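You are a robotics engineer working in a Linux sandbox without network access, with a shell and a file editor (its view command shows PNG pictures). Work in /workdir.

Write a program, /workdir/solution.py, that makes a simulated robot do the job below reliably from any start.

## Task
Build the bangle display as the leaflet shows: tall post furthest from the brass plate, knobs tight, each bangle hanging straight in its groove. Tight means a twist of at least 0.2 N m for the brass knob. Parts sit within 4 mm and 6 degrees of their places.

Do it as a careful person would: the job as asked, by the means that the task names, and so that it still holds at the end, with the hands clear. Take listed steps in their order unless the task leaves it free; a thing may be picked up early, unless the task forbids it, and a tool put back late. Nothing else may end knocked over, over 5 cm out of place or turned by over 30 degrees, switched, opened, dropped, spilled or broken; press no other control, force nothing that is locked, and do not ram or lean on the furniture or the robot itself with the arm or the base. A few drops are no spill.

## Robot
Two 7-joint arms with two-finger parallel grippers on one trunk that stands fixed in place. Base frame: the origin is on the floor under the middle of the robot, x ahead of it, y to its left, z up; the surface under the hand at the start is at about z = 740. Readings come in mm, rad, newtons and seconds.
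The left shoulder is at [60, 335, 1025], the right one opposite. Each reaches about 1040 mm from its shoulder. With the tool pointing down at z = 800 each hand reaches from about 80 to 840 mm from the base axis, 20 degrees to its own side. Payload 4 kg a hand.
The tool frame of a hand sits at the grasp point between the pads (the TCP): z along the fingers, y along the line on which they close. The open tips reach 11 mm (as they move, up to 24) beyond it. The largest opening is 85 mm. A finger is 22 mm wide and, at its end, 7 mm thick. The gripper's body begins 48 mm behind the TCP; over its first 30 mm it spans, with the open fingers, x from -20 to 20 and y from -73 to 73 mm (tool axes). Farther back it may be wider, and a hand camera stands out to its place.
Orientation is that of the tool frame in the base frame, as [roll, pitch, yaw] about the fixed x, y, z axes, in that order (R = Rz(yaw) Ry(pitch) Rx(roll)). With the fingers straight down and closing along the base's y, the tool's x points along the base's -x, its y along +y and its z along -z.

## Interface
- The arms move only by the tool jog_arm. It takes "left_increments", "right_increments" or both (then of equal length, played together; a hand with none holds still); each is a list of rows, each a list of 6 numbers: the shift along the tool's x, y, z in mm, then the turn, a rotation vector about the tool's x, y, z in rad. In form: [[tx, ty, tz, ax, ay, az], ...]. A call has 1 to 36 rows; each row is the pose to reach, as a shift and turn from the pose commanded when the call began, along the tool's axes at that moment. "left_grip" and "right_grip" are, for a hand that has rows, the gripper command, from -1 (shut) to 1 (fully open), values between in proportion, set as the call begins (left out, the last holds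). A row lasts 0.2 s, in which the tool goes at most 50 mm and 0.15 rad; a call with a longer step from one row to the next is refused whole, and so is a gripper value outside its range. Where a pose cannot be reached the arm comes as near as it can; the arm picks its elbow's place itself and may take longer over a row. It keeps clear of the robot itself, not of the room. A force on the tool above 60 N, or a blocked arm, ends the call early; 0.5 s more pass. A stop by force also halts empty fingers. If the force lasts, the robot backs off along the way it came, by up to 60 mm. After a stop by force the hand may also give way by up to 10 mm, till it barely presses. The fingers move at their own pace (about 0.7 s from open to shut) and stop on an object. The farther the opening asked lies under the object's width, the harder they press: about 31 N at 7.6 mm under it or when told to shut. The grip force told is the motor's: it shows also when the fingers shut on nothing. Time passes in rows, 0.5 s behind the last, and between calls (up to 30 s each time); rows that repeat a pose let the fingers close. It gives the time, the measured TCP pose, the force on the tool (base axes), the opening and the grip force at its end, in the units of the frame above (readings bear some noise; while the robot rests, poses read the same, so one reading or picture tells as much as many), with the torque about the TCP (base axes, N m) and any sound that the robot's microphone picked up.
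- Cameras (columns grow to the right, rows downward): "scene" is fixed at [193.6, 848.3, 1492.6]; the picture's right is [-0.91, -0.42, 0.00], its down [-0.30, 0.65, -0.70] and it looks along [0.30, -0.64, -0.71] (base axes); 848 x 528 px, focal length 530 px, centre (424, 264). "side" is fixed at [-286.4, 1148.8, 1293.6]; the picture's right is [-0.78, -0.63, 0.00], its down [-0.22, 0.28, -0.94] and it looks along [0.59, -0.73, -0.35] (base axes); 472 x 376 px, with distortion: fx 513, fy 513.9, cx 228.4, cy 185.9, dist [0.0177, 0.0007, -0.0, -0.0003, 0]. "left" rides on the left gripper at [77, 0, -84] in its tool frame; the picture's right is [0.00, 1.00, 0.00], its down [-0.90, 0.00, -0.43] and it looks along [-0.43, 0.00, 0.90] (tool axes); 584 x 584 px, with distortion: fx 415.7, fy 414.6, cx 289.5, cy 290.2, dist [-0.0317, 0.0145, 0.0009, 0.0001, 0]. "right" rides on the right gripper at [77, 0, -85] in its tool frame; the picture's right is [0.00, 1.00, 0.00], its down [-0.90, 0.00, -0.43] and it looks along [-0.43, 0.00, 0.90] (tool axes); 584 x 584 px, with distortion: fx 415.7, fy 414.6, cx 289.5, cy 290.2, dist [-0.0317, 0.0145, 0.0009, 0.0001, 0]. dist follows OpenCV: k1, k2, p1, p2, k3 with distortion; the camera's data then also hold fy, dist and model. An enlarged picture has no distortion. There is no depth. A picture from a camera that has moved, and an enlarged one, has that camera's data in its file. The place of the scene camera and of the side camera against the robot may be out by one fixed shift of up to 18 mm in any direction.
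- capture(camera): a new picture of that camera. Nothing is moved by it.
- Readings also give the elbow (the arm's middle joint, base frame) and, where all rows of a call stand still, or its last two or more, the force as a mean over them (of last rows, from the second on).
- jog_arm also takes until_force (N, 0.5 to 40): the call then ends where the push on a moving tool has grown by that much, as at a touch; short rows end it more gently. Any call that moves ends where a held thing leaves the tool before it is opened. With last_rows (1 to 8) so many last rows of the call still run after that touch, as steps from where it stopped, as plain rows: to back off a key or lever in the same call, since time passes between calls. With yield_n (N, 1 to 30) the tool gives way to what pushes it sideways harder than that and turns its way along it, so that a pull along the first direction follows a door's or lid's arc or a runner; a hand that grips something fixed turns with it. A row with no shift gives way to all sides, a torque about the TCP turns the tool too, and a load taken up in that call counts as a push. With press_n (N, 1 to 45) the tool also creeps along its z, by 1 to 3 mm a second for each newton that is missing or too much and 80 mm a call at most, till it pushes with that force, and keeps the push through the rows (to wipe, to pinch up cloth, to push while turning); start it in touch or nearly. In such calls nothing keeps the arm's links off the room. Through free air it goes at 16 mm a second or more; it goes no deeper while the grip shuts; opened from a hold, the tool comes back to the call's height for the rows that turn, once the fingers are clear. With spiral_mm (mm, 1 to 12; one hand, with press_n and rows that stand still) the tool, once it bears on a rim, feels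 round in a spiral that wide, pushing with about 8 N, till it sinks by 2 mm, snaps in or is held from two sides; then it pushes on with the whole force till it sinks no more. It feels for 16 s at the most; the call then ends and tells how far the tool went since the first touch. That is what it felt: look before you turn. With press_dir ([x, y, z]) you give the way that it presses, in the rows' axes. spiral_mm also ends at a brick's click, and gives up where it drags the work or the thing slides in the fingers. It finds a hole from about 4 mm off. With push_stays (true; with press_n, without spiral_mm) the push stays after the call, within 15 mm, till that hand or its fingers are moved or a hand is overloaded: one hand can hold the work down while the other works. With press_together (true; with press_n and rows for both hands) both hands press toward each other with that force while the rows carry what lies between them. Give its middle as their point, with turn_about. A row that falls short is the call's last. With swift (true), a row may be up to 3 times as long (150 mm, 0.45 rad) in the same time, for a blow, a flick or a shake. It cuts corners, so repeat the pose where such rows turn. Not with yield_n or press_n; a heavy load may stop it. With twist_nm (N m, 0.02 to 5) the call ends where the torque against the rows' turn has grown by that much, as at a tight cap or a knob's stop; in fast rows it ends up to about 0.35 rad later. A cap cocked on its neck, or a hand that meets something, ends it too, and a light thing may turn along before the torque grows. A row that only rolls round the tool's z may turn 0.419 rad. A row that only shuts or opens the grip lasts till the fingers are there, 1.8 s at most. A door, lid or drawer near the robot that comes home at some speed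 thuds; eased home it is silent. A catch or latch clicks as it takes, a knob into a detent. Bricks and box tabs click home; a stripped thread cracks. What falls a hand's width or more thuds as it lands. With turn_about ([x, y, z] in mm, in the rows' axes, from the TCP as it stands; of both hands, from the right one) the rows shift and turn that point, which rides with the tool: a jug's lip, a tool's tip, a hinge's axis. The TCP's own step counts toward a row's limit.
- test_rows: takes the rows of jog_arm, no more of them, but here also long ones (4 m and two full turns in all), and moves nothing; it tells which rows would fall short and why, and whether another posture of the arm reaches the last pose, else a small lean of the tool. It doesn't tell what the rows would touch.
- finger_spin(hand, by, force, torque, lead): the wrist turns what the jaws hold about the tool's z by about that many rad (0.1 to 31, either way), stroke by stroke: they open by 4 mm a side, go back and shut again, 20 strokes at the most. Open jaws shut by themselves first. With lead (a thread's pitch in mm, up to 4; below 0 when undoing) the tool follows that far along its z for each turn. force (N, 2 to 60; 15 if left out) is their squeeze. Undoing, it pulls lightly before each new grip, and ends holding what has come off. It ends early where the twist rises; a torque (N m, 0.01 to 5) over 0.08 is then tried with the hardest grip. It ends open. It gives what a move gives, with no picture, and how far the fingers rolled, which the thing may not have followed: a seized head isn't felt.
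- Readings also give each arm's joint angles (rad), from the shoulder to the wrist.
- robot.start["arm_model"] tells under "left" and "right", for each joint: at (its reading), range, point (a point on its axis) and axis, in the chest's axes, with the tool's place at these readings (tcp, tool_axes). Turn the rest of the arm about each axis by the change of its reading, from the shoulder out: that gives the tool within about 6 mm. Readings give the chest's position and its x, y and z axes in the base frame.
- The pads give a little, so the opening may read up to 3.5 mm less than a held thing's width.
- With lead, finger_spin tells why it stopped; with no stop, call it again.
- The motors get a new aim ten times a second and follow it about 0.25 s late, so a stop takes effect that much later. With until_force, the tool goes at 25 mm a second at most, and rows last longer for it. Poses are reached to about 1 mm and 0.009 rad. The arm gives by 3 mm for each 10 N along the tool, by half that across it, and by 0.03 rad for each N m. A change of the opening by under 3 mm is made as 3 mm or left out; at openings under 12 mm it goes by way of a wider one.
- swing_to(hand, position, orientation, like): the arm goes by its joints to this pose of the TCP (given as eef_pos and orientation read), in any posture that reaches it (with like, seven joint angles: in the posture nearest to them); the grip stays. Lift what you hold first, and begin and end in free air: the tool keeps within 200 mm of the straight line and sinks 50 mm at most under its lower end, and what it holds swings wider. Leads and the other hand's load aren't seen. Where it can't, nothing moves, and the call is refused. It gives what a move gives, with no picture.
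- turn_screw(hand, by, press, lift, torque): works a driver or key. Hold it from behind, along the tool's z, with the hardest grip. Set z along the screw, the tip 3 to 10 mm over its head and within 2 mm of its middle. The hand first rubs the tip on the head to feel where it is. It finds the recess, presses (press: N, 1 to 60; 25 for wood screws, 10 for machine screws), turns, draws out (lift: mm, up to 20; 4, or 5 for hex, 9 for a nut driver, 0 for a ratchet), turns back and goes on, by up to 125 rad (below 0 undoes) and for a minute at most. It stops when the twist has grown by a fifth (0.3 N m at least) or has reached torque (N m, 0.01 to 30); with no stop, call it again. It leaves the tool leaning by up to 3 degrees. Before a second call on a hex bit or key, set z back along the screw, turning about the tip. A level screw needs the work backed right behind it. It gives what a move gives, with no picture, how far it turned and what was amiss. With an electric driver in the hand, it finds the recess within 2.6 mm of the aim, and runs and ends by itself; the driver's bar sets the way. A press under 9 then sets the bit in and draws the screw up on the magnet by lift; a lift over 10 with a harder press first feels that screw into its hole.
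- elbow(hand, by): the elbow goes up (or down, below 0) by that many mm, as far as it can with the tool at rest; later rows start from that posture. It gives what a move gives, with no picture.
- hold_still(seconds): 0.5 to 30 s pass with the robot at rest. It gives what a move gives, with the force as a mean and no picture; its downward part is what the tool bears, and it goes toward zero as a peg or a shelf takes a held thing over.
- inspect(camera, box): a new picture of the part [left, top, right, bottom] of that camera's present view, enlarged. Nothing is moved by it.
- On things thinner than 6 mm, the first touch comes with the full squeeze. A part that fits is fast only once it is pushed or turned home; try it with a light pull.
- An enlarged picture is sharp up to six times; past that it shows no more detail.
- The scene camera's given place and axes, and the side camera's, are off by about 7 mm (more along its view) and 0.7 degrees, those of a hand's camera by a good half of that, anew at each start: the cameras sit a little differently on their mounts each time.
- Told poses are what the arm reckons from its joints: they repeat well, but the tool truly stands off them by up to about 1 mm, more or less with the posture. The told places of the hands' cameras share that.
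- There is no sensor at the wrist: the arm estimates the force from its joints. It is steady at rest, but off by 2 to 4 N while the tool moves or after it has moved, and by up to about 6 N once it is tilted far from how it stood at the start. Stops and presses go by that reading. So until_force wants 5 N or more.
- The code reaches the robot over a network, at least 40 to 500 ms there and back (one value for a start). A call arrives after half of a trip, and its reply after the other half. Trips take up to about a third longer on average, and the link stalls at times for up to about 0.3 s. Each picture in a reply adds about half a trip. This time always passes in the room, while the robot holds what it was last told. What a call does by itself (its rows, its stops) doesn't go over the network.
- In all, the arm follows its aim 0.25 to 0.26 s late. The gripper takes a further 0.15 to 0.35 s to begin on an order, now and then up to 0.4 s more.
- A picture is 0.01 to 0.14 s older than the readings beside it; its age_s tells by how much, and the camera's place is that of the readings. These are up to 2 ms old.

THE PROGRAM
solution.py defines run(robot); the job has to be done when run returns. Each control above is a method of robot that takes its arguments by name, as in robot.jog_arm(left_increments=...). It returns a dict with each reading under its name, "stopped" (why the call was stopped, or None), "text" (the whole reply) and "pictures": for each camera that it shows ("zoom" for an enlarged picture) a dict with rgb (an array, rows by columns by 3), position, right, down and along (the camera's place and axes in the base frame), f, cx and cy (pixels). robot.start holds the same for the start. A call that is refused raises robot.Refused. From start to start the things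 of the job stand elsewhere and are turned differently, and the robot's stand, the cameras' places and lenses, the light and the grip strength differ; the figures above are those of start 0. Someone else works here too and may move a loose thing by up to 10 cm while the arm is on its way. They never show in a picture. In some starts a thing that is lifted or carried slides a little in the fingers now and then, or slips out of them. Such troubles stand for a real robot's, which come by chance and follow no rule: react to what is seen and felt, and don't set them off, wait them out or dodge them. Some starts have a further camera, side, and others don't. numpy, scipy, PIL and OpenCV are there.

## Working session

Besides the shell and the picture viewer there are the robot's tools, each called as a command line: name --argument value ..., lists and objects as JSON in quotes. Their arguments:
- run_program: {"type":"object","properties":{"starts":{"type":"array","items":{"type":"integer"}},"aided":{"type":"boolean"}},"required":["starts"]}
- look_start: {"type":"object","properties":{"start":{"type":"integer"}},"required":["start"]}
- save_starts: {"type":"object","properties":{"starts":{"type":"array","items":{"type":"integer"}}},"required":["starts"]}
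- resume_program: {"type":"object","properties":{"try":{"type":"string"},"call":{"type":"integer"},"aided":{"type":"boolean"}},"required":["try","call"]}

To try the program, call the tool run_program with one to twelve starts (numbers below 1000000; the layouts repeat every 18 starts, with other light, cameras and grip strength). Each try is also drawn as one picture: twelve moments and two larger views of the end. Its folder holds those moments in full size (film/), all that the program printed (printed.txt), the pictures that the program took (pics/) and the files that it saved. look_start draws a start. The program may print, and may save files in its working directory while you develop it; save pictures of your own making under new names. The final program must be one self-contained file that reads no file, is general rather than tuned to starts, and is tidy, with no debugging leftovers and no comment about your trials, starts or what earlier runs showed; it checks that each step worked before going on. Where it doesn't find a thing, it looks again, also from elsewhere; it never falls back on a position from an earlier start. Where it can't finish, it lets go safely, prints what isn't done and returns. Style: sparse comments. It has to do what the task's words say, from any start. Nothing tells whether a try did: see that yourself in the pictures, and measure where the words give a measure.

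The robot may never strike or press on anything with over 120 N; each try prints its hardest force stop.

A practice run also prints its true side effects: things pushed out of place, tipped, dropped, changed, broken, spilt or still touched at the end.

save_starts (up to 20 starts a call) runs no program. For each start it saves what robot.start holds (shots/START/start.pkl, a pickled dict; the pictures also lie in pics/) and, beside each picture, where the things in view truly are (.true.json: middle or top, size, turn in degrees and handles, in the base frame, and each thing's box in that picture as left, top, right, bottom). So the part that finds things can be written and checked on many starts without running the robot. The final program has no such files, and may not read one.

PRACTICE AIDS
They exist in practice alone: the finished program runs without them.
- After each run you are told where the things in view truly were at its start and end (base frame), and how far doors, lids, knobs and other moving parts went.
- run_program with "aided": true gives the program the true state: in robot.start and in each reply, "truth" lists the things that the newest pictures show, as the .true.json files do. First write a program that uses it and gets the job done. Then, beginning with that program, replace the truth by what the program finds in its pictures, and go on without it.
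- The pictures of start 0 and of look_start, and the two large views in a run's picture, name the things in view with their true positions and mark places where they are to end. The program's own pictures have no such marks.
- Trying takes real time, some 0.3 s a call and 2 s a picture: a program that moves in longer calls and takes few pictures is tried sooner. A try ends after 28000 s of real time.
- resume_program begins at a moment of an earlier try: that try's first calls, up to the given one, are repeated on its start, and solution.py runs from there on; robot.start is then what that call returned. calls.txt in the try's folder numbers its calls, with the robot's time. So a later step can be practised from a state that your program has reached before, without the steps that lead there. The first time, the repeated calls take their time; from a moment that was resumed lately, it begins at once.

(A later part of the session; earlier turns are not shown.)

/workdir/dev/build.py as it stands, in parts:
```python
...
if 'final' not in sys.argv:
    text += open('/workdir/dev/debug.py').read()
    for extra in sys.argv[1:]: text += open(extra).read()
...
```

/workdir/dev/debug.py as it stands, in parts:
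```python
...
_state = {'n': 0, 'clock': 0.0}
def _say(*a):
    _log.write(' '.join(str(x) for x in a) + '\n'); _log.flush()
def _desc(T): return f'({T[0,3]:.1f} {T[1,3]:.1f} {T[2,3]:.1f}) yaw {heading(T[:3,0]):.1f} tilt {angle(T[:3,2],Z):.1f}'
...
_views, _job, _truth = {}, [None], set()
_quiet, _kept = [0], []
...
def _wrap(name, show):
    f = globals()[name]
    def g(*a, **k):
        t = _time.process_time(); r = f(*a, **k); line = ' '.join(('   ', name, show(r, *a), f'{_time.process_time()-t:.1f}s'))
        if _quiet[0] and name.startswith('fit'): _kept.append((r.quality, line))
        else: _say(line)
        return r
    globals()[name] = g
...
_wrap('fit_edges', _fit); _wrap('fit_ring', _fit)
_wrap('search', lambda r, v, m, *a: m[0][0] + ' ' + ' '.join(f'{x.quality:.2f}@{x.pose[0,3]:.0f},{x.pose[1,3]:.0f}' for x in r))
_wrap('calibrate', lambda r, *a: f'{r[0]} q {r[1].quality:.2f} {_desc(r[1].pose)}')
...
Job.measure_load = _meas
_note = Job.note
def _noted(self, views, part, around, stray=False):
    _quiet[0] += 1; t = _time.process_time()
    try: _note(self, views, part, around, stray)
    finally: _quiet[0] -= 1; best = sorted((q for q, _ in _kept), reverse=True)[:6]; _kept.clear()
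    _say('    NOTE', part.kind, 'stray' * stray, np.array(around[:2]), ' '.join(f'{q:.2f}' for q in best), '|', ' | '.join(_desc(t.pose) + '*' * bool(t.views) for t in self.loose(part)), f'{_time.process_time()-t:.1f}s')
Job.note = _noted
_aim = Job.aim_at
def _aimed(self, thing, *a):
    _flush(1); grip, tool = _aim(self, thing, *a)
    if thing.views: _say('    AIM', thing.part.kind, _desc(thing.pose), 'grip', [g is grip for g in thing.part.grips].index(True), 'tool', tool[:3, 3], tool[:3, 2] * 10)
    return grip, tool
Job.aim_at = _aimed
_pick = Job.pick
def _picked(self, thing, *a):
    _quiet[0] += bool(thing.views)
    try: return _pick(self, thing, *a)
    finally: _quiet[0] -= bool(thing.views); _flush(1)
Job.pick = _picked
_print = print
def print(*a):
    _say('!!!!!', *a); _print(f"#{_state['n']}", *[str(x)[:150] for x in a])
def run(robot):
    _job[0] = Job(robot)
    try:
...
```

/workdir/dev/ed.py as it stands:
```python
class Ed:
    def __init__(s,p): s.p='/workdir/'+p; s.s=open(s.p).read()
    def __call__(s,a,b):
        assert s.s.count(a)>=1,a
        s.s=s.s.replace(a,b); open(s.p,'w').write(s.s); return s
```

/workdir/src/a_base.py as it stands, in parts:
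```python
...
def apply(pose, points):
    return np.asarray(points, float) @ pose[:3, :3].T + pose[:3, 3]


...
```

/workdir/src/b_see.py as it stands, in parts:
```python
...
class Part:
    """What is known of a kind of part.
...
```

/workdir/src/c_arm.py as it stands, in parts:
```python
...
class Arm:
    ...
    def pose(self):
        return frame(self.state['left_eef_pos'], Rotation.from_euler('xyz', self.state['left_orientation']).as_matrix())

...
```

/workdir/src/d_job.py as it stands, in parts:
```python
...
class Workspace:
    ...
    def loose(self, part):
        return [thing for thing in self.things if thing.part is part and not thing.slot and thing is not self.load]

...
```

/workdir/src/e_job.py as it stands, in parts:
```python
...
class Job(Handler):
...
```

```bash
cd /workdir/dev; python3 - <<'EOF'
from ed import Ed
d=Ed('dev/debug.py'); s=d.s
i=s.index("_note = Job.note"); j=s.index("_print = print")
d(s[i:j],'''_note = Job.note
def _noted(self, views, part, around, **k):
    _quiet[0] += 1; t = _time.process_time()
    try: _note(self, views, part, around, **k)
    finally: _quiet[0] -= 1; best = sorted((q for q, _ in _kept), reverse=True)[:6]; _kept.clear()
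    if best: _say('    NOTE', part.kind, np.array(around[:2]), ' '.join(f'{q:.2f}' for q in best), '|', ' | '.join(_desc(t.pose) + '*' * t.stray for t in self.loose(part)), f'{_time.process_time()-t:.1f}s')
Job.note = _noted
def _axis(part, T): return f'{apply(T, part.centre)} z {10 * T[:3, 2]} x {10 * T[:3, 0]}'
_examine = Part.examine
def _examined(self, views, guess):
    _quiet[0] += 1
    try: r = _examine(self, views, guess)
    finally: _quiet[0] -= 1; best = sorted((q for q, _ in _kept), reverse=True)[:5]; _kept.clear()
    if len(views) == 3 or r.quality > self.seen: _say('    STUDY' if len(views) == 3 else '    cand', self.kind, f'q {r.quality:.2f}', _axis(self, r.pose), ' '.join(f'{q:.2f}' for q in best))
    if len(views) == 3: _views[_state['n']]['study'] = (self.kind, guess, r.pose, r.quality); _pk.dump(_views, open('views.pkl', 'wb'))
    return r
Part.examine = _examined
_aim = Job.aim_at
def _aimed(self, thing, *a):
    grip, tool = _aim(self, thing, *a)
    if thing.stray: _say('    AIM', thing.part.kind, _axis(thing.part, thing.pose), 'grip', [g is grip for g in thing.part.grips].index(True), 'tool', tool[:3, 3], tool[:3, 2] * 10)
    return grip, tool
Job.aim_at = _aimed
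''')
d("_wrap('search', lambda r, v, m, *a: m[0][0] + ' ' + ' '.join(f'{x.quality:.2f}@{x.pose[0,3]:.0f},{x.pose[1,3]:.0f}' for x in r))","_wrap('search', lambda r, v, m, *a: m[0][0] + ' ' + ' '.join(f'{x.quality:.2f}@{x.pose[0,3]:.0f},{x.pose[1,3]:.0f}' for x in r))")
d("        if _quiet[0] and name.startswith('fit'): _kept.append((r.quality, line))\n        else: _say(line)","        if _quiet[0] and name.startswith('fit'): _kept.append((r.quality, line))\n        elif not _quiet[0]: _say(line)")
EOF
python3 mock.py 2>&1 | tail -22; cat mock2.py
```

```text
7 The display is built.
   robot 774s cpu 6s [ 313.9 -213.6  776.5] [ 574.3  593.  1140. ]
8 The display is built.
   robot 770s cpu 4s [ 313.9 -320.3  776.5] [ 650.4  452.  1198.2]
9 The display is built.
   robot 778s cpu 6s [ 313.9 -192.2  776.5] [ 564.  554. 1140.]
10 The display is built.
   robot 778s cpu 6s [ 313.9 -204.5  776.5] [ 638.1  560.  1140. ]
11 The display is built.
   robot 776s cpu 6s [ 313.9 -195.5  776.5] [ 587.9  551.  1277. ]
12 The display is built.
   robot 775s cpu 6s [ 313.9 -259.6  776.5] [ 615.  491. 1140.]
13 The display is built.
   robot 769s cpu 5s [ 313.9 -220.   776.5] [ 602.4  566.  1159.8]
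14 The display is built.
   robot 765s cpu 4s [ 313.9 -207.9  776.5] [ 599.7  555.  1159.8]
15 The display is built.
   robot 765s cpu 4s [ 313.9 -194.8  776.5] [ 613.4  558.  1179.2]
16 The display is built.
   robot 766s cpu 5s [ 313.9 -201.8  776.5] [ 586.3  574.  1199.2]
17 The display is built.
   robot 764s cpu 5s [ 313.9 -252.2  776.5] [ 610.4  508.  1140. ]
# kinematic check of the rescue grips
import sys; sys.argv.append('999')
exec(open('mock.py').read())
import copy, io, contextlib
TRIES=3
Part.examine=Knob.examine=lambda s,v,g: Fit(g,1.)
W={}
def settle(part,pose):
    if part is BAR: return at_height(upright(pose),pose[2,3]-8) if abs(pose[2,2])>.68 else pose
    if part is KNOB and pose[2,2]>.7: return frame(apply(pose,part.centre)-11*Z)
    if isinstance(part,Ring) and abs(pose[2,0])<.5: return flat(pose[:3,3]-35*Z,0)@LYING
    return pose
_rel=Job.release
def rel(s): t=s.load; _rel(s); W['pose']=settle(t.part,shifted(t.pose,15*Z)); W['log'].append('down')
Job.release=rel
_rum=Job.rummage
def rum(s,part,place):
    if 'pose' not in W or part is not W['part']: return _rum(s,part,place)
    s.rise(); [s.overlook(np.r_[place[:2],770],400,y,5) for y in (200,90)]
    s.things.append(Thing(part,W['pose'],[V(s.arm.pose)]))
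Job.rummage=rum
_take=Job.take
def take(s,t,g,tool): W['log'].append([x is g for x in t.part.grips].index(True)) if t.views else 0; return _take(s,t,g,tool)
Job.take=take
_stand=Job.stand_off
kinds=[a for a in sys.argv[1:] if a in('short','tall','bar','side','inv','ring')]
rng=np.random.default_rng(1)
for kind in kinds:
  out=[]
  for n in range(0,18,2):
    G=truth(n); r=R(n); J=Job(r); W.clear(); W['log']=[]; J.arm.park_other(); S=list(J.steps())
    k={'short':1,'tall':2,'bar':3+n%4//2,'side':5+n%4//2,'inv':5+n%4//2,'ring':9+n%12}[kind]
    for st in S[:k]: assert J.attempt(st,0)
    part={'short':POSTS[TIERS[0]],'tall':POSTS[TIERS[1]],'bar':BAR,'side':KNOB,'inv':KNOB}.get(kind) or RINGS[S[k].name.split()[1]]
    J.find(part); base=copy.deepcopy((J.things,J.arm.state,J.arm.aim,J.done,r.T,r.o),{id(p):p for p in [BAR,KNOB,*POSTS.values(),*RINGS.values()]})
    for rep in range(3):
        J.things,J.arm.state,J.arm.aim,J.done,r.T,r.o=copy.deepcopy(base,{id(p):p for p in [BAR,KNOB,*POSTS.values(),*RINGS.values()]}); J.load=J.arm.holding=None; J.astray=[]; J.balked=[]; J.losses.clear(); J.losses[part]=1
        t=J.loose(part)[0]; J.things.remove(t)
        for _ in range(500):
            place=t.middle+rng.uniform(-1,1,3)*(60 if kind=='bar' else 140); yaw=rng.uniform(0,360); place[2]=740
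            pose=flat(place,yaw)@{'bar':frame(Z*26)@turns(X,[90])[0],'side':frame(Z*13)@LYING@frame(-Z*9),'inv':frame(Z*21.5)@LYING@LYING}.get(kind,part.lays[0])
            if kind=='bar': pose=flat(place+6*Z,heading(t.pose[:3,0])+rng.uniform(-20,20))@frame(Z*20)@turns(X,[90])[0]
            A=carried(pose,part.balls); B=np.vstack([carried(x.pose,x.part.balls) for x in J.things]+[carried(J.plinth,Plinth.balls)])
            if (cdist(A[:,:3],B[:,:3])-A[:,3:]-B[:,3]).min()>8 and (abs(apply(inverse(J.plinth),place)[:2])>(130,80)).any() and place[0]>260: break
        W.update(pose=pose,part=part,log=[]); J.whereabouts[part]=place; J.astray=[part]; t0=time.time(); r.t=0
        f=io.StringIO()
        with contextlib.redirect_stdout(f): 
            for i in range(5):
                if S[k].slot not in J.done: J.attempt([x for x in J.steps() if x.slot not in J.done][0],0)
            ok=S[k].slot in J.done
        out.append(f'{"ok" if ok else "FAIL"}{W["log"]}'.replace("'down'",'d').replace(' ',''))
        if not ok: print('  ',kind,n,place[:2],round(yaw),f.getvalue().replace('\n',' / ')[-230:])
        if time.time()-t0>15: print('   slow',kind,time.time()-t0)
  print(kind,' '.join(out))
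```

```bash
cd /workdir; ls; ls dev src; wc -l src/*.py
```

```text
dev
pics
runs
shots
solution.py
src
start0
dev:
build.py
cal0.py
debug.py
e_drop.py
e_drop2.py
e_drop3.py
ed.py
fix0.npy
h.py
kin.py
kz.py
lg.py
m0.npy
meas.py
mock.py
mock2.py
mont.py
mounts.pkl
pr.py
st1.py
st2.py
sum.py
t1.py
t10.py
t11.py
t12.py
t13.py
t14.py
t15.py
t16.py
t17.py
t18.py
t19.py
t2.py
t20.py
t21.py
t22.py
t23.py
t3.py
t4.py
t5.py
t6.py
t7.py
t8.py
t9.py
v0.py
x0.py
x1.py
x2.py

src:
a_base.py
b_see.py
c_arm.py
d_job.py
e_job.py
  135 src/a_base.py
  650 src/b_see.py
  239 src/c_arm.py
  355 src/d_job.py
  474 src/e_job.py
 1853 total
```

```bash
cd /workdir; cat src/a_base.py src/b_see.py
```

```text
"""Builds the bangle display with the left arm, guided by that hand's camera. Lengths are in mm."""
from collections import Counter, namedtuple
from contextlib import suppress

import cv2
import numpy as np
from scipy.linalg import eigh
from scipy.ndimage import gaussian_filter1d
from scipy.optimize import least_squares, minimize
from scipy.spatial.distance import cdist
from scipy.spatial.transform import Rotation

TABLE_Z = 740.0
TRAY_TOP = 6.0
PLINTH = (260.0, 160.0, 30.0)
SOCKET_Y, SOCKET_WIDTH, SOCKET_DEPTH = 48.0, 20.7, 21.0
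RACK_TOP, RACK_FLOOR = 30.0, 10.0
POST_WIDTH, TENON_WIDTH, TENON_LENGTH, STUD_LENGTH = 20.0, 14.0, 35.0, 11.0
HUB = (40.0, 40.0, 36.0)
BAR_END, BAR_RADIUS, GROOVE_RADIUS = 130.0, 18.0, 15.0
GROOVES = (45.0, 78.0, 111.0)
KNOB_PROFILE = ((11.3, 0.0), (13.1, 1.8), (13.1, 12.6), (11.0, 16.7), (6.5, 19.0), (0.5, 19.8))
RING_RADIUS, BEAD_RADIUS = 35.0, 5.0
RING_STAND, BOX_TOP = 46.0, 35.0
RING_SAG = 15.0

# The leaflet: each post's length, its bar's height over the table, its side of the plinth (the brass plate is at -y)
# and its bangles from the hub outward.
Tier = namedtuple('Tier', 'name length height side colours')
TIERS = (Tier('short', 110.0, 137.0, -1, ('green', 'blue', 'purple')),
         Tier('tall', 200.0, 227.0, 1, ('red', 'orange', 'yellow')))

X, Y, Z = np.eye(3)
DOWN = np.diag([-1.0, 1.0, -1.0])
CAMERA_AT, CAMERA_PITCH = np.array([77.0, 0.0, -84.0]), 25.45
rad = np.radians


def rot(vector):
    return cv2.Rodrigues(np.asarray(vector, float))[0]


def rotvec(matrix):
    return Rotation.from_matrix(matrix).as_rotvec()


def frame(place=(0, 0, 0), axes=np.eye(3)):
    pose = np.eye(4)
    pose[:3, :3], pose[:3, 3] = axes, place
    return pose


def apply(pose, points):
    return np.asarray(points, float) @ pose[:3, :3].T + pose[:3, 3]


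def inverse(pose):
    return frame(-pose[:3, 3] @ pose[:3, :3], pose[:3, :3].T)


def nudged(pose, step):
    """The pose after a shift and a turn (degrees) along its own axes."""
    return pose @ frame(step[:3], rot(rad(step[3:])))


def shifted(pose, by):
    return frame(pose[:3, 3] + by, pose[:3, :3])


def at_height(pose, z):
    return shifted(pose, Z * (z - pose[2, 3]))


def flat(place, yaw):
    return frame(place, rot(Z * rad(yaw)))


def heading(vector):
    return np.degrees(np.arctan2(vector[1], vector[0]))


def upright(pose):
    return flat(pose[:3, 3], heading(pose[:3, 0]))


def turns(axis, degrees):
    return [frame(axes=rot(axis * rad(d))) for d in degrees]


def hand_pose(place, yaw, lean=0.0):
    """Fingers down. At yaw 0 the camera is on the robot's side; a lean takes the wrist away from that side."""
    return frame(place, rot(Z * rad(yaw)) @ rot(Y * rad(lean)) @ DOWN)


def facing(yaw, lean=0.0):
    return hand_pose((0, 0, 0), yaw, lean)


def unit(vectors):
    return vectors / np.maximum(np.linalg.norm(vectors, axis=-1, keepdims=True), 1e-9)


def apart(a, b):
    return np.linalg.norm(a[:3, 3] - b[:3, 3])


def turned(a, b):
    return np.degrees(np.arccos(np.clip(((a[:3, :3] * b[:3, :3]).sum() - 1) / 2, -1, 1)))


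def angle(a, b):
    return np.degrees(np.arccos(np.clip(unit(a) @ unit(b), -1, 1)))


def ramp(value, zero, one):
    return np.clip((value - zero) / (one - zero), 0, 1)


def grid(xs, ys, zs):
    return np.stack(np.meshgrid(xs, ys, zs), -1).reshape(-1, 3).astype(float)


def circle(radius, z, count=24):
    turn = np.linspace(0, 2 * np.pi, count, endpoint=False)
    return np.c_[radius * np.cos(turn), radius * np.sin(turn), np.full(count, float(z))]


def square(width, z, y=0.0):
    return np.array([[-1, -1, 0], [1, -1, 0], [1, 1, 0], [-1, 1, 0]]) * width / 2 + (0, y, z)


def block(length, width, low, high):
    return grid((-length / 2, length / 2), (-width / 2, width / 2), (low, high))


# ---------------------------------------------------------------- pictures

# Hue, its tolerance, and the saturations at which a colour begins and is sure.
TINTS = {'red': (2, 7, .5, .62), 'orange': (20, 6, .68, .76), 'yellow': (46, 10, .62, .72),
         'green': (115, 22, .32, .42), 'blue': (222, 20, .3, .45), 'purple': (280, 22, .3, .42),
         'brass': (43, 11, .48, .6)}


def finger_hulls(opening):
    """Convex pieces of the gripper that its own camera sees, in the tool frame."""
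    tip = np.interp(opening, (29, 51, 85), (24.5, 21.5, 13))
    gap = opening / 2 + 0.3
    hulls = [grid((-20, 20), (-40, 40), (-62, -56))]
    for side in (-1, 1):
        pad = np.vstack([grid((-12, 12), (gap, gap + 9), [tip]), grid((-12, 12), (gap, gap + 15), (tip - 8, tip - 60))])
        link = np.vstack([grid((-14, 14), (gap + 3, gap + 32), (tip - 38, tip - 60)), grid((-14, 14), (35, 76), (-62, -75))])
        hulls += [pad * (1, side, 1), link * (1, side, 1)]
    return hulls


class View:
    """One picture with its camera; `mount` corrects the told place of the camera on the hand."""

    def __init__(self, picture, tool, opening, mount):
        self.rgb = np.asarray(picture['rgb'])[..., :3].astype(np.float32)
        u, _, vt = np.linalg.svd(np.c_[picture['right'], picture['down'], picture['along']])
        self.told = frame(picture['position'], u @ vt)
        self.focal = np.array([picture['f'], picture.get('fy', picture['f'])], float)
        self.middle = np.array([picture['cx'], picture['cy']], float)
        self.lens = np.array(picture.get('dist', np.zeros(5)), float)
        self.tool = tool
        self.materials = {}
        smooth = cv2.GaussianBlur(self.rgb, (0, 0), 0.7)
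        tint = (smooth[..., :2] - smooth[..., 1:]) / (smooth.sum(2, keepdims=True) + 90)
        self.layers = np.dstack([self.rgb.mean(2), 420 * tint]).astype(np.float32)
        self.remount(mount)
        self.mask = np.ones(self.rgb.shape[:2], np.uint8)
        self.hide(tool, finger_hulls(opening), 1)

    def remount(self, mount):
        self.pose = nudged(self.told, mount)
        self.eye = self.pose[:3, 3]

    def project(self, points):
        local = (np.asarray(points, float) - self.eye) @ self.pose[:3, :3]
        depth = np.maximum(local[..., 2], 5.0)
        x, y = local[..., 0] / depth, local[..., 1] / depth
        k1, k2, p1, p2, k3 = self.lens
        r = np.minimum(x * x + y * y, 1.5)
        gain = 1 + r * (k1 + r * (k2 + r * k3))
        bent = np.stack([x * gain + 2 * p1 * x * y + p2 * (r + 2 * x * x),
                         y * gain + p1 * (r + 2 * y * y) + 2 * p2 * x * y], -1)
        return bent * self.focal + self.middle

    def scale(self, points):
        """Pixels per mm."""
        return self.focal[0] / np.maximum((points - self.eye) @ self.pose[:3, 2], 5.0)

    def hide(self, pose, hulls, margin=3):
        for hull in hulls:
            corners = cv2.convexHull(self.project(apply(pose, hull)).clip(-2e4, 2e4).round().astype(np.int32))
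            cv2.fillConvexPoly(self.mask, corners, 0)
            cv2.polylines(self.mask, [corners], True, 0, 2 * margin)

    def without(self, pose, hulls, margin=3):
        """A copy in which what these solids cover is left out."""
        other = object.__new__(View)
        other.__dict__.update(self.__dict__, mask=self.mask.copy())
        other.hide(pose, hulls, margin)
        return other

    def sees(self, pixels, border=4):
        size = np.array(self.mask.shape[::-1])
        index = pixels.round().clip(0, size - 1).astype(int)
        inside = ((pixels > border) & (pixels < size - 1 - border)).all(-1)
        return inside & (self.mask[index[..., 1], index[..., 0]] > 0)

    def material(self, name):
        """How much each pixel looks like this material, from 0 to 1."""
        if name not in self.materials:
            smooth = cv2.GaussianBlur(self.rgb, (0, 0), 0.8) / 255
            hue, sat, val = cv2.split(cv2.cvtColor(smooth, cv2.COLOR_RGB2HSV))
            hue = (hue + 40) % 360 - 40
            if name == 'wood':
                like = (ramp(hue, 6, 12) * ramp(hue, 40, 34) * ramp(sat, .22, .35) * ramp(sat, .8, .72)
                        * np.maximum(ramp(hue, 30, 27), ramp(val, .62, .48)))
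            elif name == 'velvet':
                like = ramp(sat, .36, .24) * ramp(val, .45, .65) * np.maximum(ramp(abs(hue - 40), 45, 30), ramp(sat, .1, .05))
            elif name == 'dark':
                like = ramp(val, .38, .2)
            elif name == 'edge':
                slope = np.hypot(*np.gradient(np.log(val + 0.05)))
                like = cv2.GaussianBlur(cv2.dilate(ramp(slope, .015, .045), np.ones((3, 3))), (0, 0), 1.0)
            else:
                middle, spread, weak, strong = TINTS[name]
                like = ramp(abs(hue - middle), 1.5 * spread, spread) * ramp(sat, weak, strong) * ramp(val, .06, .14)
                if name == 'brass':
                    like *= ramp(val, .35, .5)
            self.materials[name] = like.astype(np.float32)
        return self.materials[name]

    def sample(self, name, points, unseen=0.0):
        pixels = self.project(points).astype(np.float32)
        rows = pixels.reshape(-1, pixels.shape[-2], 2)
        like = cv2.remap(self.material(name), rows[..., 0], rows[..., 1], cv2.INTER_LINEAR).reshape(pixels.shape[:-1])
        return np.where(self.sees(pixels, 1), like, unseen)

    def contrast(self, pixels, normals):
        """How plainly an edge crosses these normals at these pixels, from 0 to 1."""
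        if 'slopes' not in self.materials:
            smooth = cv2.GaussianBlur(self.layers, (0, 0), 1.0)
            du, dv = (cv2.Sobel(smooth, -1, k, 1 - k, scale=0.125) for k in (1, 0))
            self.materials['slopes'] = np.dstack([(du * du).sum(2), 2 * (du * dv).sum(2), (dv * dv).sum(2)])
        pixels = pixels.astype(np.float32)
        tensor = cv2.remap(self.materials['slopes'], pixels[..., 0], pixels[..., 1], cv2.INTER_LINEAR)
        u, v = normals.T.astype(np.float32)
        across = (tensor * np.c_[u * u, u * v, v * v]).sum(2)
        return np.maximum(2 * across - tensor[..., 0] - tensor[..., 2], 0) / (across + 40)

    def edges(self, points, tangents, reach):
        """The strongest edge across each outline point: its pixel, the normal, the offset and the strength."""
        start = self.project(points)
        along = unit(self.project(points + 0.2 * tangents) - start)
        normal = np.c_[-along[:, 1], along[:, 0]]
        steps = np.arange(-reach - 2, reach + 2.01, 0.5)
        spots = (start[:, None, None] + steps[None, :, None, None] * normal[:, None, None]
                 + np.arange(-2, 3)[None, None, :, None] * along[:, None, None]).astype(np.float32)
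        spots = spots.reshape(len(start), -1, 2)
        profile = cv2.remap(self.layers, spots[..., 0], spots[..., 1], cv2.INTER_LINEAR, borderMode=cv2.BORDER_REPLICATE)
        profile = profile.reshape(len(start), len(steps), 5, 3).mean(2)
        slope = np.linalg.norm(gaussian_filter1d(profile, 1.6, axis=1, order=1), axis=2)
        usable = self.sees(start[:, None] + steps[None, :, None] * normal[:, None], 1)
        best = (slope * usable * (1 - 0.3 * (steps / (reach + 2)) ** 2))[:, 4:-4].argmax(1) + 4
        before, peak, after = (slope[np.arange(len(start)), best + k] for k in (-1, 0, 1))
        offset = steps[best] + 0.5 * np.clip(0.5 * (before - after) / np.minimum(before - 2 * peak + after, -1e-6), -1, 1)
        return start + offset[:, None] * normal, normal, offset, peak


# ---------------------------------------------------------------- shapes of the parts

def along_path(corners, spacing, closed=True):
    """Points and tangents along a polygon, keeping a little off its sharp corners."""
    corners = np.asarray(corners, float)
    if closed:
        corners = np.vstack([corners, corners[:1]])
    lengths = np.linalg.norm(np.diff(corners, axis=0), axis=1)
    ends = np.cumsum(lengths)
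    count = max(4, int(ends[-1] / spacing))
    marks = (np.arange(count) + 0.5) * ends[-1] / count
    index = np.searchsorted(ends, marks)
    left = ends[index] - marks
    tangents = unit(corners[index + 1] - corners[index])
    keep = (lengths[index] < 3 * spacing) | (np.minimum(left, lengths[index] - left) > 0.5 * spacing)
    return np.hstack([corners[index + 1] - tangents * left[:, None], tangents])[keep]


def silhouette(view, pose, hulls, spacing):
    """The outline of a union of convex solids, as rows of point and tangent in their frame."""
    pixels = [view.project(apply(pose, hull)).astype(np.float32) for hull in hulls]
    order = [cv2.convexHull(p, returnPoints=False).ravel() for p in pixels]
    rows = []
    for i, hull in enumerate(hulls):
        path = along_path(hull[order[i]], spacing[i])
        spots = view.project(apply(pose, path[:, :3]))
        free = [all(cv2.pointPolygonTest(pixels[k][order[k]], tuple(spot), True) < -1.5
                    for k in range(len(hulls)) if k != i) for spot in spots.tolist()]
        rows.append(path[free])
    return np.vstack(rows)


def balls(centres, radius):
    return np.c_[centres, np.broadcast_to(radius, len(centres))]


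def attitudes(heights, yaws=(0,), tilts=(np.eye(4),)):
    """Poses over the origin at these heights above the table."""
    return [flat((0, 0, TABLE_Z + z), yaw) @ tilt for z in heights for yaw in yaws for tilt in tilts]


def taken(lying, lean, depth, tip=24.5):
    """The pose in the tool frame of a part that lies so, when the leaning fingers reach that far below the origin."""
    lowest = np.array([-11.0 * bool(lean), 0, tip])
    return inverse(hand_pose((0, 0, -depth), 0, lean) @ frame(-lowest)) @ lying


class Pads:
    """The free edges of the wide open pads, in the tool frame."""

    def outline(self, view, pose):
        return np.vstack([along_path(np.array(edge) * (1, side, 1), 2, closed=False) for side in (-1, 1)
                          for edge in ([(-7, 42.5, 11), (7, 42.5, 11)], [(-10.6, 42.5, 6), (-10.6, 42.5, -22)])])


class Plinth:
    """Its frame is in the middle of its top, x along its length."""
    hulls = [block(*PLINTH[:2], -PLINTH[2], 0)]
    balls = balls(along_path(square(2, -15) * (115, 65, 1), 15)[:, :3], 15)
    rests = attitudes([PLINTH[2]], range(0, 180, 4))
    marks = [('wood', grid(np.linspace(-120, 120, 9), (-70, -35, 0, 35, 70), [0]), 1.0),
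             ('wood', along_path(square(2, 0) * (152, 102, 0), 25)[:, :3], -1.0),
             ('dark', grid((-4, 4), (-52, -44, 44, 52), [0]), 0.1)]

    def outline(self, view, pose):
        sockets = [along_path(square(SOCKET_WIDTH, 0, side * SOCKET_Y), 3.5) for side in (-1, 1)]
        return np.vstack([silhouette(view, pose, self.hulls, [7])] + sockets)


class Socket:
    def outline(self, view, pose):
        return along_path(square(SOCKET_WIDTH, 0), 1.0)


Fit = namedtuple('Fit', 'pose quality')

# A way to hold a part: its pose in the tool frame, the jaws' width on it and their opening round it, how far they reach
# over it, how much short of that still holds, from how far it is looked at, and whether it can be fitted so.
Grip = namedtuple('Grip', 'held width opening overlap spare standoff final')
LYING = frame(axes=rot(Y * rad(90)))
< truncated lines 354-503 >
...rows = np.vstack(rows)
        rows = rows[view.without(pose, [self.hub]).sees(view.project(apply(pose, rows[:, :3])))]
        return np.vstack([rows, self.hub_top(pose)])

    def in_hand(self, view, guess, doubt):
        return self.fit([view], guess, doubt * np.array([3, 0.3, 2, 0.3, 2.5, 0.3]), view.tool)


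class Knob(Part):
    """Its frame is in the middle of its underside."""
    kind, lift, cell, plain, faint, tolerance = 'knob', 35.0, 2.0, 0.6, 0.5, 4.0
    centre = Z * 9.0
    likes = turns(Z, range(0, 360, 15))
    variants = turns(Y, (0, 180)) + [turn @ LYING for turn in turns(Z, range(0, 360, 20))]
    near, adrift, play = (4, 4, 0.4, 0.1, 0.1, 0.01), (2, 2, 3, 6, 6, 0.01), (0.3, 0.3, 3, 0.1, 0.1, 0.01)
    slides, swings = (-4, 4, 8), (0,)
    rests, strays = attitudes([RACK_TOP]), [attitudes(range(0, 49, 6))]
    lays = [frame(Z * 11) @ tilt @ frame(-Z * 9) for tilt in turns(Y, (0, 15, 35, 90))]
    grips = [Grip(frame((0, 0, 26), DOWN), 25.0, 38.0, 20.0, 3.0, 60.0, True)]
    grips += [Grip(taken(frame(axes=rot(Y * rad(tilt))) @ frame(-Z * 7), lean, 10), 25.0, 36.0, 28.0, 6.0, 60.0, False)
              for tilt, lean in ((90, 35), (90, 0), (-90, 0), (180, 45), (-90, 35), (180, 0))]
    grips += [Grip(taken(turn @ LYING @ frame(-Z * 10), lean, 10), 22.5, 36.0, 28.0, 6.0, 60.0, False)
              for lean in (0, 35) for turn in turns(Z, (45, 90, 135, -45, -90, -135))]
    hulls = [np.vstack([circle(radius, z, 32) for radius, z in KNOB_PROFILE])]
    balls = balls([centre], 14)
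    marks = [('brass', np.vstack([circle(6, 12, 8), circle(10, 12, 12)]), 1.0), ('brass', circle(21, 10, 16), -1.0)]

    def outline(self, view, pose):
        return silhouette(view, pose, self.hulls, [1.2])

    def examine(self, views, guess):
        fit = super().examine(views, self.stood(guess))
        if fit.pose[2, 2] > np.cos(rad(15)):
            return Fit(self.fit(views, self.stood(fit.pose), (1, 1, 1, 0.1, 0.1, 0.01)).pose, fit.quality)
        return fit

    def stood(self, pose):
        return frame(apply(pose, self.centre) - self.centre)

    def in_hand(self, view, guess, doubt):
        return self.fit([view], guess, doubt * np.array([2.5, 0.3, 0.7, 0.1, 0.5, 0.01]))


class Ring(Part):
    """A bangle; its frame is in its middle, x along its axis."""
    lift, cell, plain, faint, sure, seen, tolerance = 90.0, 3.0, 0.55, 0.35, 0.68, 0.55, 3.5
    likes = [flip @ turn for flip in turns(Z, (0, 180)) for turn in turns(X, range(0, 360, 5))]
    near, adrift, play = (3, 3, 0, 0, 1, 2), (4, 4, 4, 0, 8, 8), (4, 2, 1, 0, 2, 4)
    slides = swings = ()
    rests = attitudes([RING_STAND], range(0, 180, 6))
    strays = [attitudes(range(5, 96, 10), range(0, 360, 12), turns(Y, (0, 15, 30, 45, 65, 90))),
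              attitudes([tier.height - RING_SAG for tier in TIERS], range(0, 180, 6))]
    lays = [frame(Z * BEAD_RADIUS) @ LYING, frame(Z * (RING_RADIUS + BEAD_RADIUS))]
    grips = [Grip(frame((0, 0, 53), np.c_[Y, X, -Z]), 2 * BEAD_RADIUS, 20.0, 13.0, 2.0, 50.0, True)] + [
        Grip(taken(LYING, lean, 4, tip=13.5), 2 * (RING_RADIUS + BEAD_RADIUS), 85.0, 16.0, 4.0, 70.0, bool(lean)) for lean in (50, 0)]
    line = circle(RING_RADIUS, 0, 60)[:, ::-1]
    hulls = [np.vstack([circle(RING_RADIUS + BEAD_RADIUS * np.cos(a) - 0.15, BEAD_RADIUS * np.sin(a), 60)
                        for a in np.linspace(-np.pi / 2, np.pi / 2, 11)])[:, ::-1]]
    balls = balls(line[::3], 6)

    def __init__(self, colour):
        self.colour, self.kind = colour, f'{colour} bangle'
        arc = self.line[::3][self.line[::3, 2] > -1]
        self.marks = [(colour, arc, 1.0), (colour, np.vstack([arc + 13 * X, arc - 13 * X]), -1.0),
                      (colour, grid([0], (-52, 52), [0]), -0.3)]

    @property
    def stray_marks(self):
        arc = self.line[::3][self.line[::3, 2] > -20]
        return [(self.colour, arc, 1.0), (self.colour, np.vstack([arc + 13 * X, arc - 13 * X, 0.62 * arc, 1.38 * arc])[::3], -0.8)]

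    def outline(self, view, pose):
        """Seen edge-on, the two ends of the row of beads."""
        rows = silhouette(view, pose, self.hulls, [0.5])
        return rows[abs(rows[:, 3]) > 0.6]

    def fit(self, views, guess, doubt, about=None):
        """Of a bangle on edge only the upper part counts, since the box or a bar hides the rest."""
        floor = guess[2, 3] - RING_STAND + BOX_TOP if abs(guess[2, 0]) < 0.3 else TABLE_Z
        return fit_ring(views, self.colour, guess, doubt, about, floor)

    def spot(self, views, guess):
        return self.fit(views, guess, (3, 5, 0, 0, 1.5, 4))

    def edge_on(self, view, pose):
        return abs(pose[:3, 0] @ unit(pose[:3, 3] - view.eye)) < 0.3

    def by_ends(self, view, rough, doubt):
        ends = fit_edges([view], self, rough.pose, np.r_[doubt, 0.01, 0.01, 0.01])
        return Fit(ends.pose if ends.quality > 0.5 else rough.pose, rough.quality)

    def locate(self, view, guess):
        rough = fit_ring([view], self.colour, guess, self.near, upright(guess))
        return self.by_ends(view, rough, (0.2, 2.5, 0.3)) if self.edge_on(view, guess) else rough

    def in_hand(self, view, guess, doubt):
        if not self.edge_on(view, guess):
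            return fit_ring([view], self.colour, guess, (3 * doubt, 0.5, 2 * doubt, 0, 6 * doubt, 0), view.tool)
        return self.by_ends(view, fit_ring([view], self.colour, guess, (0.7, 4, 0, 0, 0, 0.7)), (0.3, 3, 5))


POSTS = {tier: Post(tier) for tier in TIERS}
BAR, KNOB = Bar(), Knob()
RINGS = {colour: Ring(colour) for tier in TIERS for colour in tier.colours}


# ---------------------------------------------------------------- finding parts

FAINT = 0.8


def search(views, marks, poses, around, reach, cell, count=5):
    """Slides these poses of a part over the table, and gives the places where the pictures best show its materials."""
    points = np.vstack([points for _, points, _ in marks])
    names = [name for name, points, _ in marks for _ in points]
    weights = [weight / len(points) for _, points, weight in marks for _ in points]
    pad, size = int(max(np.hypot(*apply(pose, points).T[:2]).max() for pose in poses) / cell) + 2, 2 * int(reach / cell) + 1
    xs, ys = (around[k] + cell * (np.arange(size + 2 * pad) - pad - size // 2) for k in (0, 1))
    plane = np.stack(np.meshgrid(xs, ys, [0.0], indexing='ij'), -1)[:, :, 0]
    maps = {}
    best, which = np.full((size, size), -9, np.float32), np.zeros((size, size), int)
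    for index, pose in enumerate(poses):
        score = np.zeros_like(best)
        for name, weight, (i, j, k) in zip(names, weights, (apply(pose, points) / (cell, cell, 2)).round().astype(int).tolist()):
            if (name, k) not in maps:
                seen = np.array([view.sample(name, plane + Z * 2 * k, np.nan) for view in views])
                maps[name, k] = ((np.nansum(seen, 0) + 0.003) / ((~np.isnan(seen)).sum(0) + 0.01)).astype(np.float32)
            score += np.float32(weight) * maps[name, k][pad + i:pad + i + size, pad + j:pad + j + size]
        which[score > best] = index
        best = np.maximum(best, score)
    found, gap = [], int(20 / cell)
    for _ in range(count):
        i, j = np.unravel_index(best.argmax(), best.shape)
        found.append(Fit(shifted(poses[which[i, j]], (xs[pad + i], ys[pad + j], 0)), float(best[i, j])))
        best[max(i - gap, 0):i + gap + 1, max(j - gap, 0):j + gap + 1] = -9
    return found


def matches(view, part, pose, reach):
    rows = part.outline(view, pose)
    rows = rows[view.sees(view.project(apply(pose, rows[:, :3])))]
    if not len(rows):
        return np.zeros((0, 3)), np.zeros((0, 2)), np.zeros((0, 2)), np.zeros(0), np.zeros(0)
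    return (rows[:, :3],) + view.edges(apply(pose, rows[:, :3]), rows[:, 3:] @ pose[:3, :3].T, reach)


def snap(views, part, posed):
    """The step that puts most of the outline on edges, tried over the three directions that move it most."""
    tracks = []
    for view in views:
        points, _, normals, _, _ = matches(view, part, posed(np.zeros(6)), 1)
        if len(points):
            every = 1 + len(points) // 150
            points, normals = points[::every], normals[::every]
            pixels = view.project(apply(posed(np.zeros(6)), points))
            moves = np.array([view.project(apply(posed(0.1 * d), points)) - pixels for d in np.eye(6)]) * 10
            tracks.append((view, pixels, normals, moves))
    if not tracks:
        return np.zeros(6)
    across = np.hstack([(moves * normals).sum(2) for _, _, normals, moves in tracks])
    sizes, directions = np.linalg.eigh(across @ across.T / across.shape[1])
    counts = np.minimum(np.sqrt(np.maximum(sizes[3:], 0)) * 1.7, (5, 14, 22)).astype(int)
    steps = grid(*(np.arange(-n, n + 1) * 2 / max(n, 1) for n in counts)) @ directions[:, 3:].T
    score = sum(view.contrast(pixels + np.tensordot(steps, moves, 1), normals).sum(1) for view, pixels, normals, moves in tracks)
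    return steps[(score * (1 - 0.012 * (steps ** 2).sum(1))).argmax()]


def varied(guess, doubt, about):
    """The guess as a function of six steps, each a multiple of its doubt along or about an axis of `about`."""
    about = guess if about is None else about
    doubt, back = np.asarray(doubt, float), inverse(about) @ guess
    return lambda step: nudged(about, step * doubt) @ back


def fit_edges(views, part, guess, doubt, about=None):
    """Draws a part's outline onto the edges in the pictures.

    The quality is the share of the outline that lies on edges, taken in the direction that is worst supported.
    """
    posed = varied(guess, doubt, about)

    def misses(step):
        pose = posed(step)
        return np.concatenate([((view.project(apply(pose, points)) - pixels) * normals).sum(1)
                               for view, (points, pixels, normals, _, _) in zip(views, found)])

    step = snap(views, part, posed)
    for reach in (6, 4, 3, 2, 5):
        found = [matches(view, part, posed(step), reach) for view in views]
        strong = np.concatenate([f[4] for f in found]) > FAINT
        if strong.sum() < 12:
            return Fit(guess, 0.0)
        miss = misses(step)
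        slopes = np.array([(misses(step + 0.01 * d) - miss) / 0.01 for d in np.eye(6)]).T
        change = np.zeros(6)
        for width in np.geomspace(reach, max(reach / 5, 0.5), 8):
            weights = 0.3 * strong / (width ** 2 + (miss + slopes @ change) ** 2)
            change = -np.linalg.solve(slopes.T * weights @ slopes + np.eye(6), slopes.T * weights @ miss + step)
        previous, step = step, step + change
    scales = np.concatenate([view.scale(apply(guess, f[0])) for view, f in zip(views, found)])
    good = strong & (abs(miss) < np.clip(0.6 * scales, 1.3, 2.5))
    support = eigh(slopes[good].T @ slopes[good] + 30 * np.eye(6), slopes.T @ slopes + 30 * np.eye(6), eigvals_only=True)
    return Fit(posed(previous), float(min(good.mean(), 0.5 * (good.mean() + support[0]))))


def fit_ring(views, colour, guess, doubt, about=None, floor=0.0):
    """Lays a drawn bangle, as far as it is above `floor`, over the pixels of its colour; the quality is how well they agree."""
    free, stepped = np.flatnonzero(doubt), varied(guess, doubt, about)
    gains = [np.where(view.mask > 0, view.material(colour) - 0.45, 0).astype(np.float32) for view in views]

    def posed(values):
        return stepped(values @ np.eye(6)[free])

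    def cover(pose):
        points = apply(pose, Ring.line)
        points = points[points[:, 2] > floor]
        gain = area = 0.0
        for view, gains_here in zip(views if len(points) else [], gains):
            pixels, radii = view.project(points), 0.88 * BEAD_RADIUS * view.scale(points)
            low = np.maximum((pixels - radii[:, None]).min(0) - 2, 0).astype(int)
            high = np.minimum((pixels + radii[:, None]).max(0) + 3, view.mask.shape[::-1]).astype(int)
            if (high <= low).any():
                continue
            drawn = np.zeros((high - low)[::-1], np.uint8)
            for (u, v), radius in zip(((pixels - low) * 16).astype(int).tolist(), (radii * 16 - 8).astype(int).tolist()):
                cv2.circle(drawn, (u, v), max(radius, 1), 255, -1, cv2.LINE_AA, 4)
            window = np.s_[low[1]:high[1], low[0]:high[0]]
            size = 255 * view.scale(guess[:3, 3]) ** 2
            gain += float((drawn * gains_here[window]).sum()) / size
            area += float((drawn * view.mask[window]).sum()) / size
        return gain, area

    values = np.zeros(len(free))
    for size in (0.7, 0.2):
        simplex = values + size * np.vstack([np.zeros(len(free)), np.eye(len(free))])
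        values = minimize(lambda v: 3 * v @ v - cover(posed(v))[0], values, method='Nelder-Mead',
                          options=dict(initial_simplex=simplex, xatol=0.02, fatol=0.3, maxfev=200)).x
    gain, area = cover(posed(values))
    return Fit(posed(values), 0.45 + gain / area if area > 150 else 0.0)


def plate_shows(view, plinth):
    """How much yellower the middle of the plinth's front is than its ends."""
    if apply(inverse(plinth), view.eye)[1] > -PLINTH[1] / 2 - 60:
        return 0.0
    tones = []
    for xs in (np.arange(-40, 41, 4), np.r_[-110:-65:4, 70:111:4]):
        pixels = view.project(apply(plinth, grid(xs, [-PLINTH[1] / 2], (-18, -15, -12))))
        pixels = pixels[view.sees(pixels)].round().astype(int)
        if len(pixels) < 20:
            return 0.0
        red, green, blue = np.median(view.rgb[pixels[:, 1], pixels[:, 0]], axis=0) + 4
        tones.append(green * green / (red * blue))
    return float(np.log(tones[0] / tones[1]))


def calibrate(views, plinth):
    """The camera's mounting error and the plinth's pose, from views of it and of the wide open pads."""
    doubt = np.array([5, 5, 8, 1, 1, 1, 30, 30, 0.4, 0.02, 0.02, 10])
    state = np.zeros(12)
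    part, pads = Plinth(), Pads()
    unmasked = [view.without(view.tool, []) for view in views]
    for view in unmasked:
        view.mask[:] = 1

    def sightings(state):
        for view in views + unmasked:
            view.remount(state[:6])
        return [(view, part, nudged(plinth, state[6:])) for view in views] + [(view, pads, view.tool) for view in unmasked]

    def misses(state):
        miss = np.concatenate([((view.project(apply(pose, points)) - pixels) * normals).sum(1)[strength > FAINT]
                               for (view, _, pose), (points, pixels, normals, _, strength) in zip(sightings(state), found)])
        return np.r_[np.sign(miss) * width * np.sqrt(np.log1p((miss / width) ** 2)), 2 * state / doubt]

    for turn, reach in enumerate((16, 12, 8, 5, 8, 4, 2)):
        found = [matches(*seen, reach) for seen in sightings(state)[:None if turn > 3 else len(views)]]
        width = max(reach / 4, 0.7)
        state = least_squares(misses, state, x_scale=doubt).x
    quality = min(np.mean(abs(matches(*seen, 4)[3]) < 1.3) for seen in sightings(state)[:len(views)])
    return state[:6], Fit(nudged(plinth, state[6:]), quality)
```

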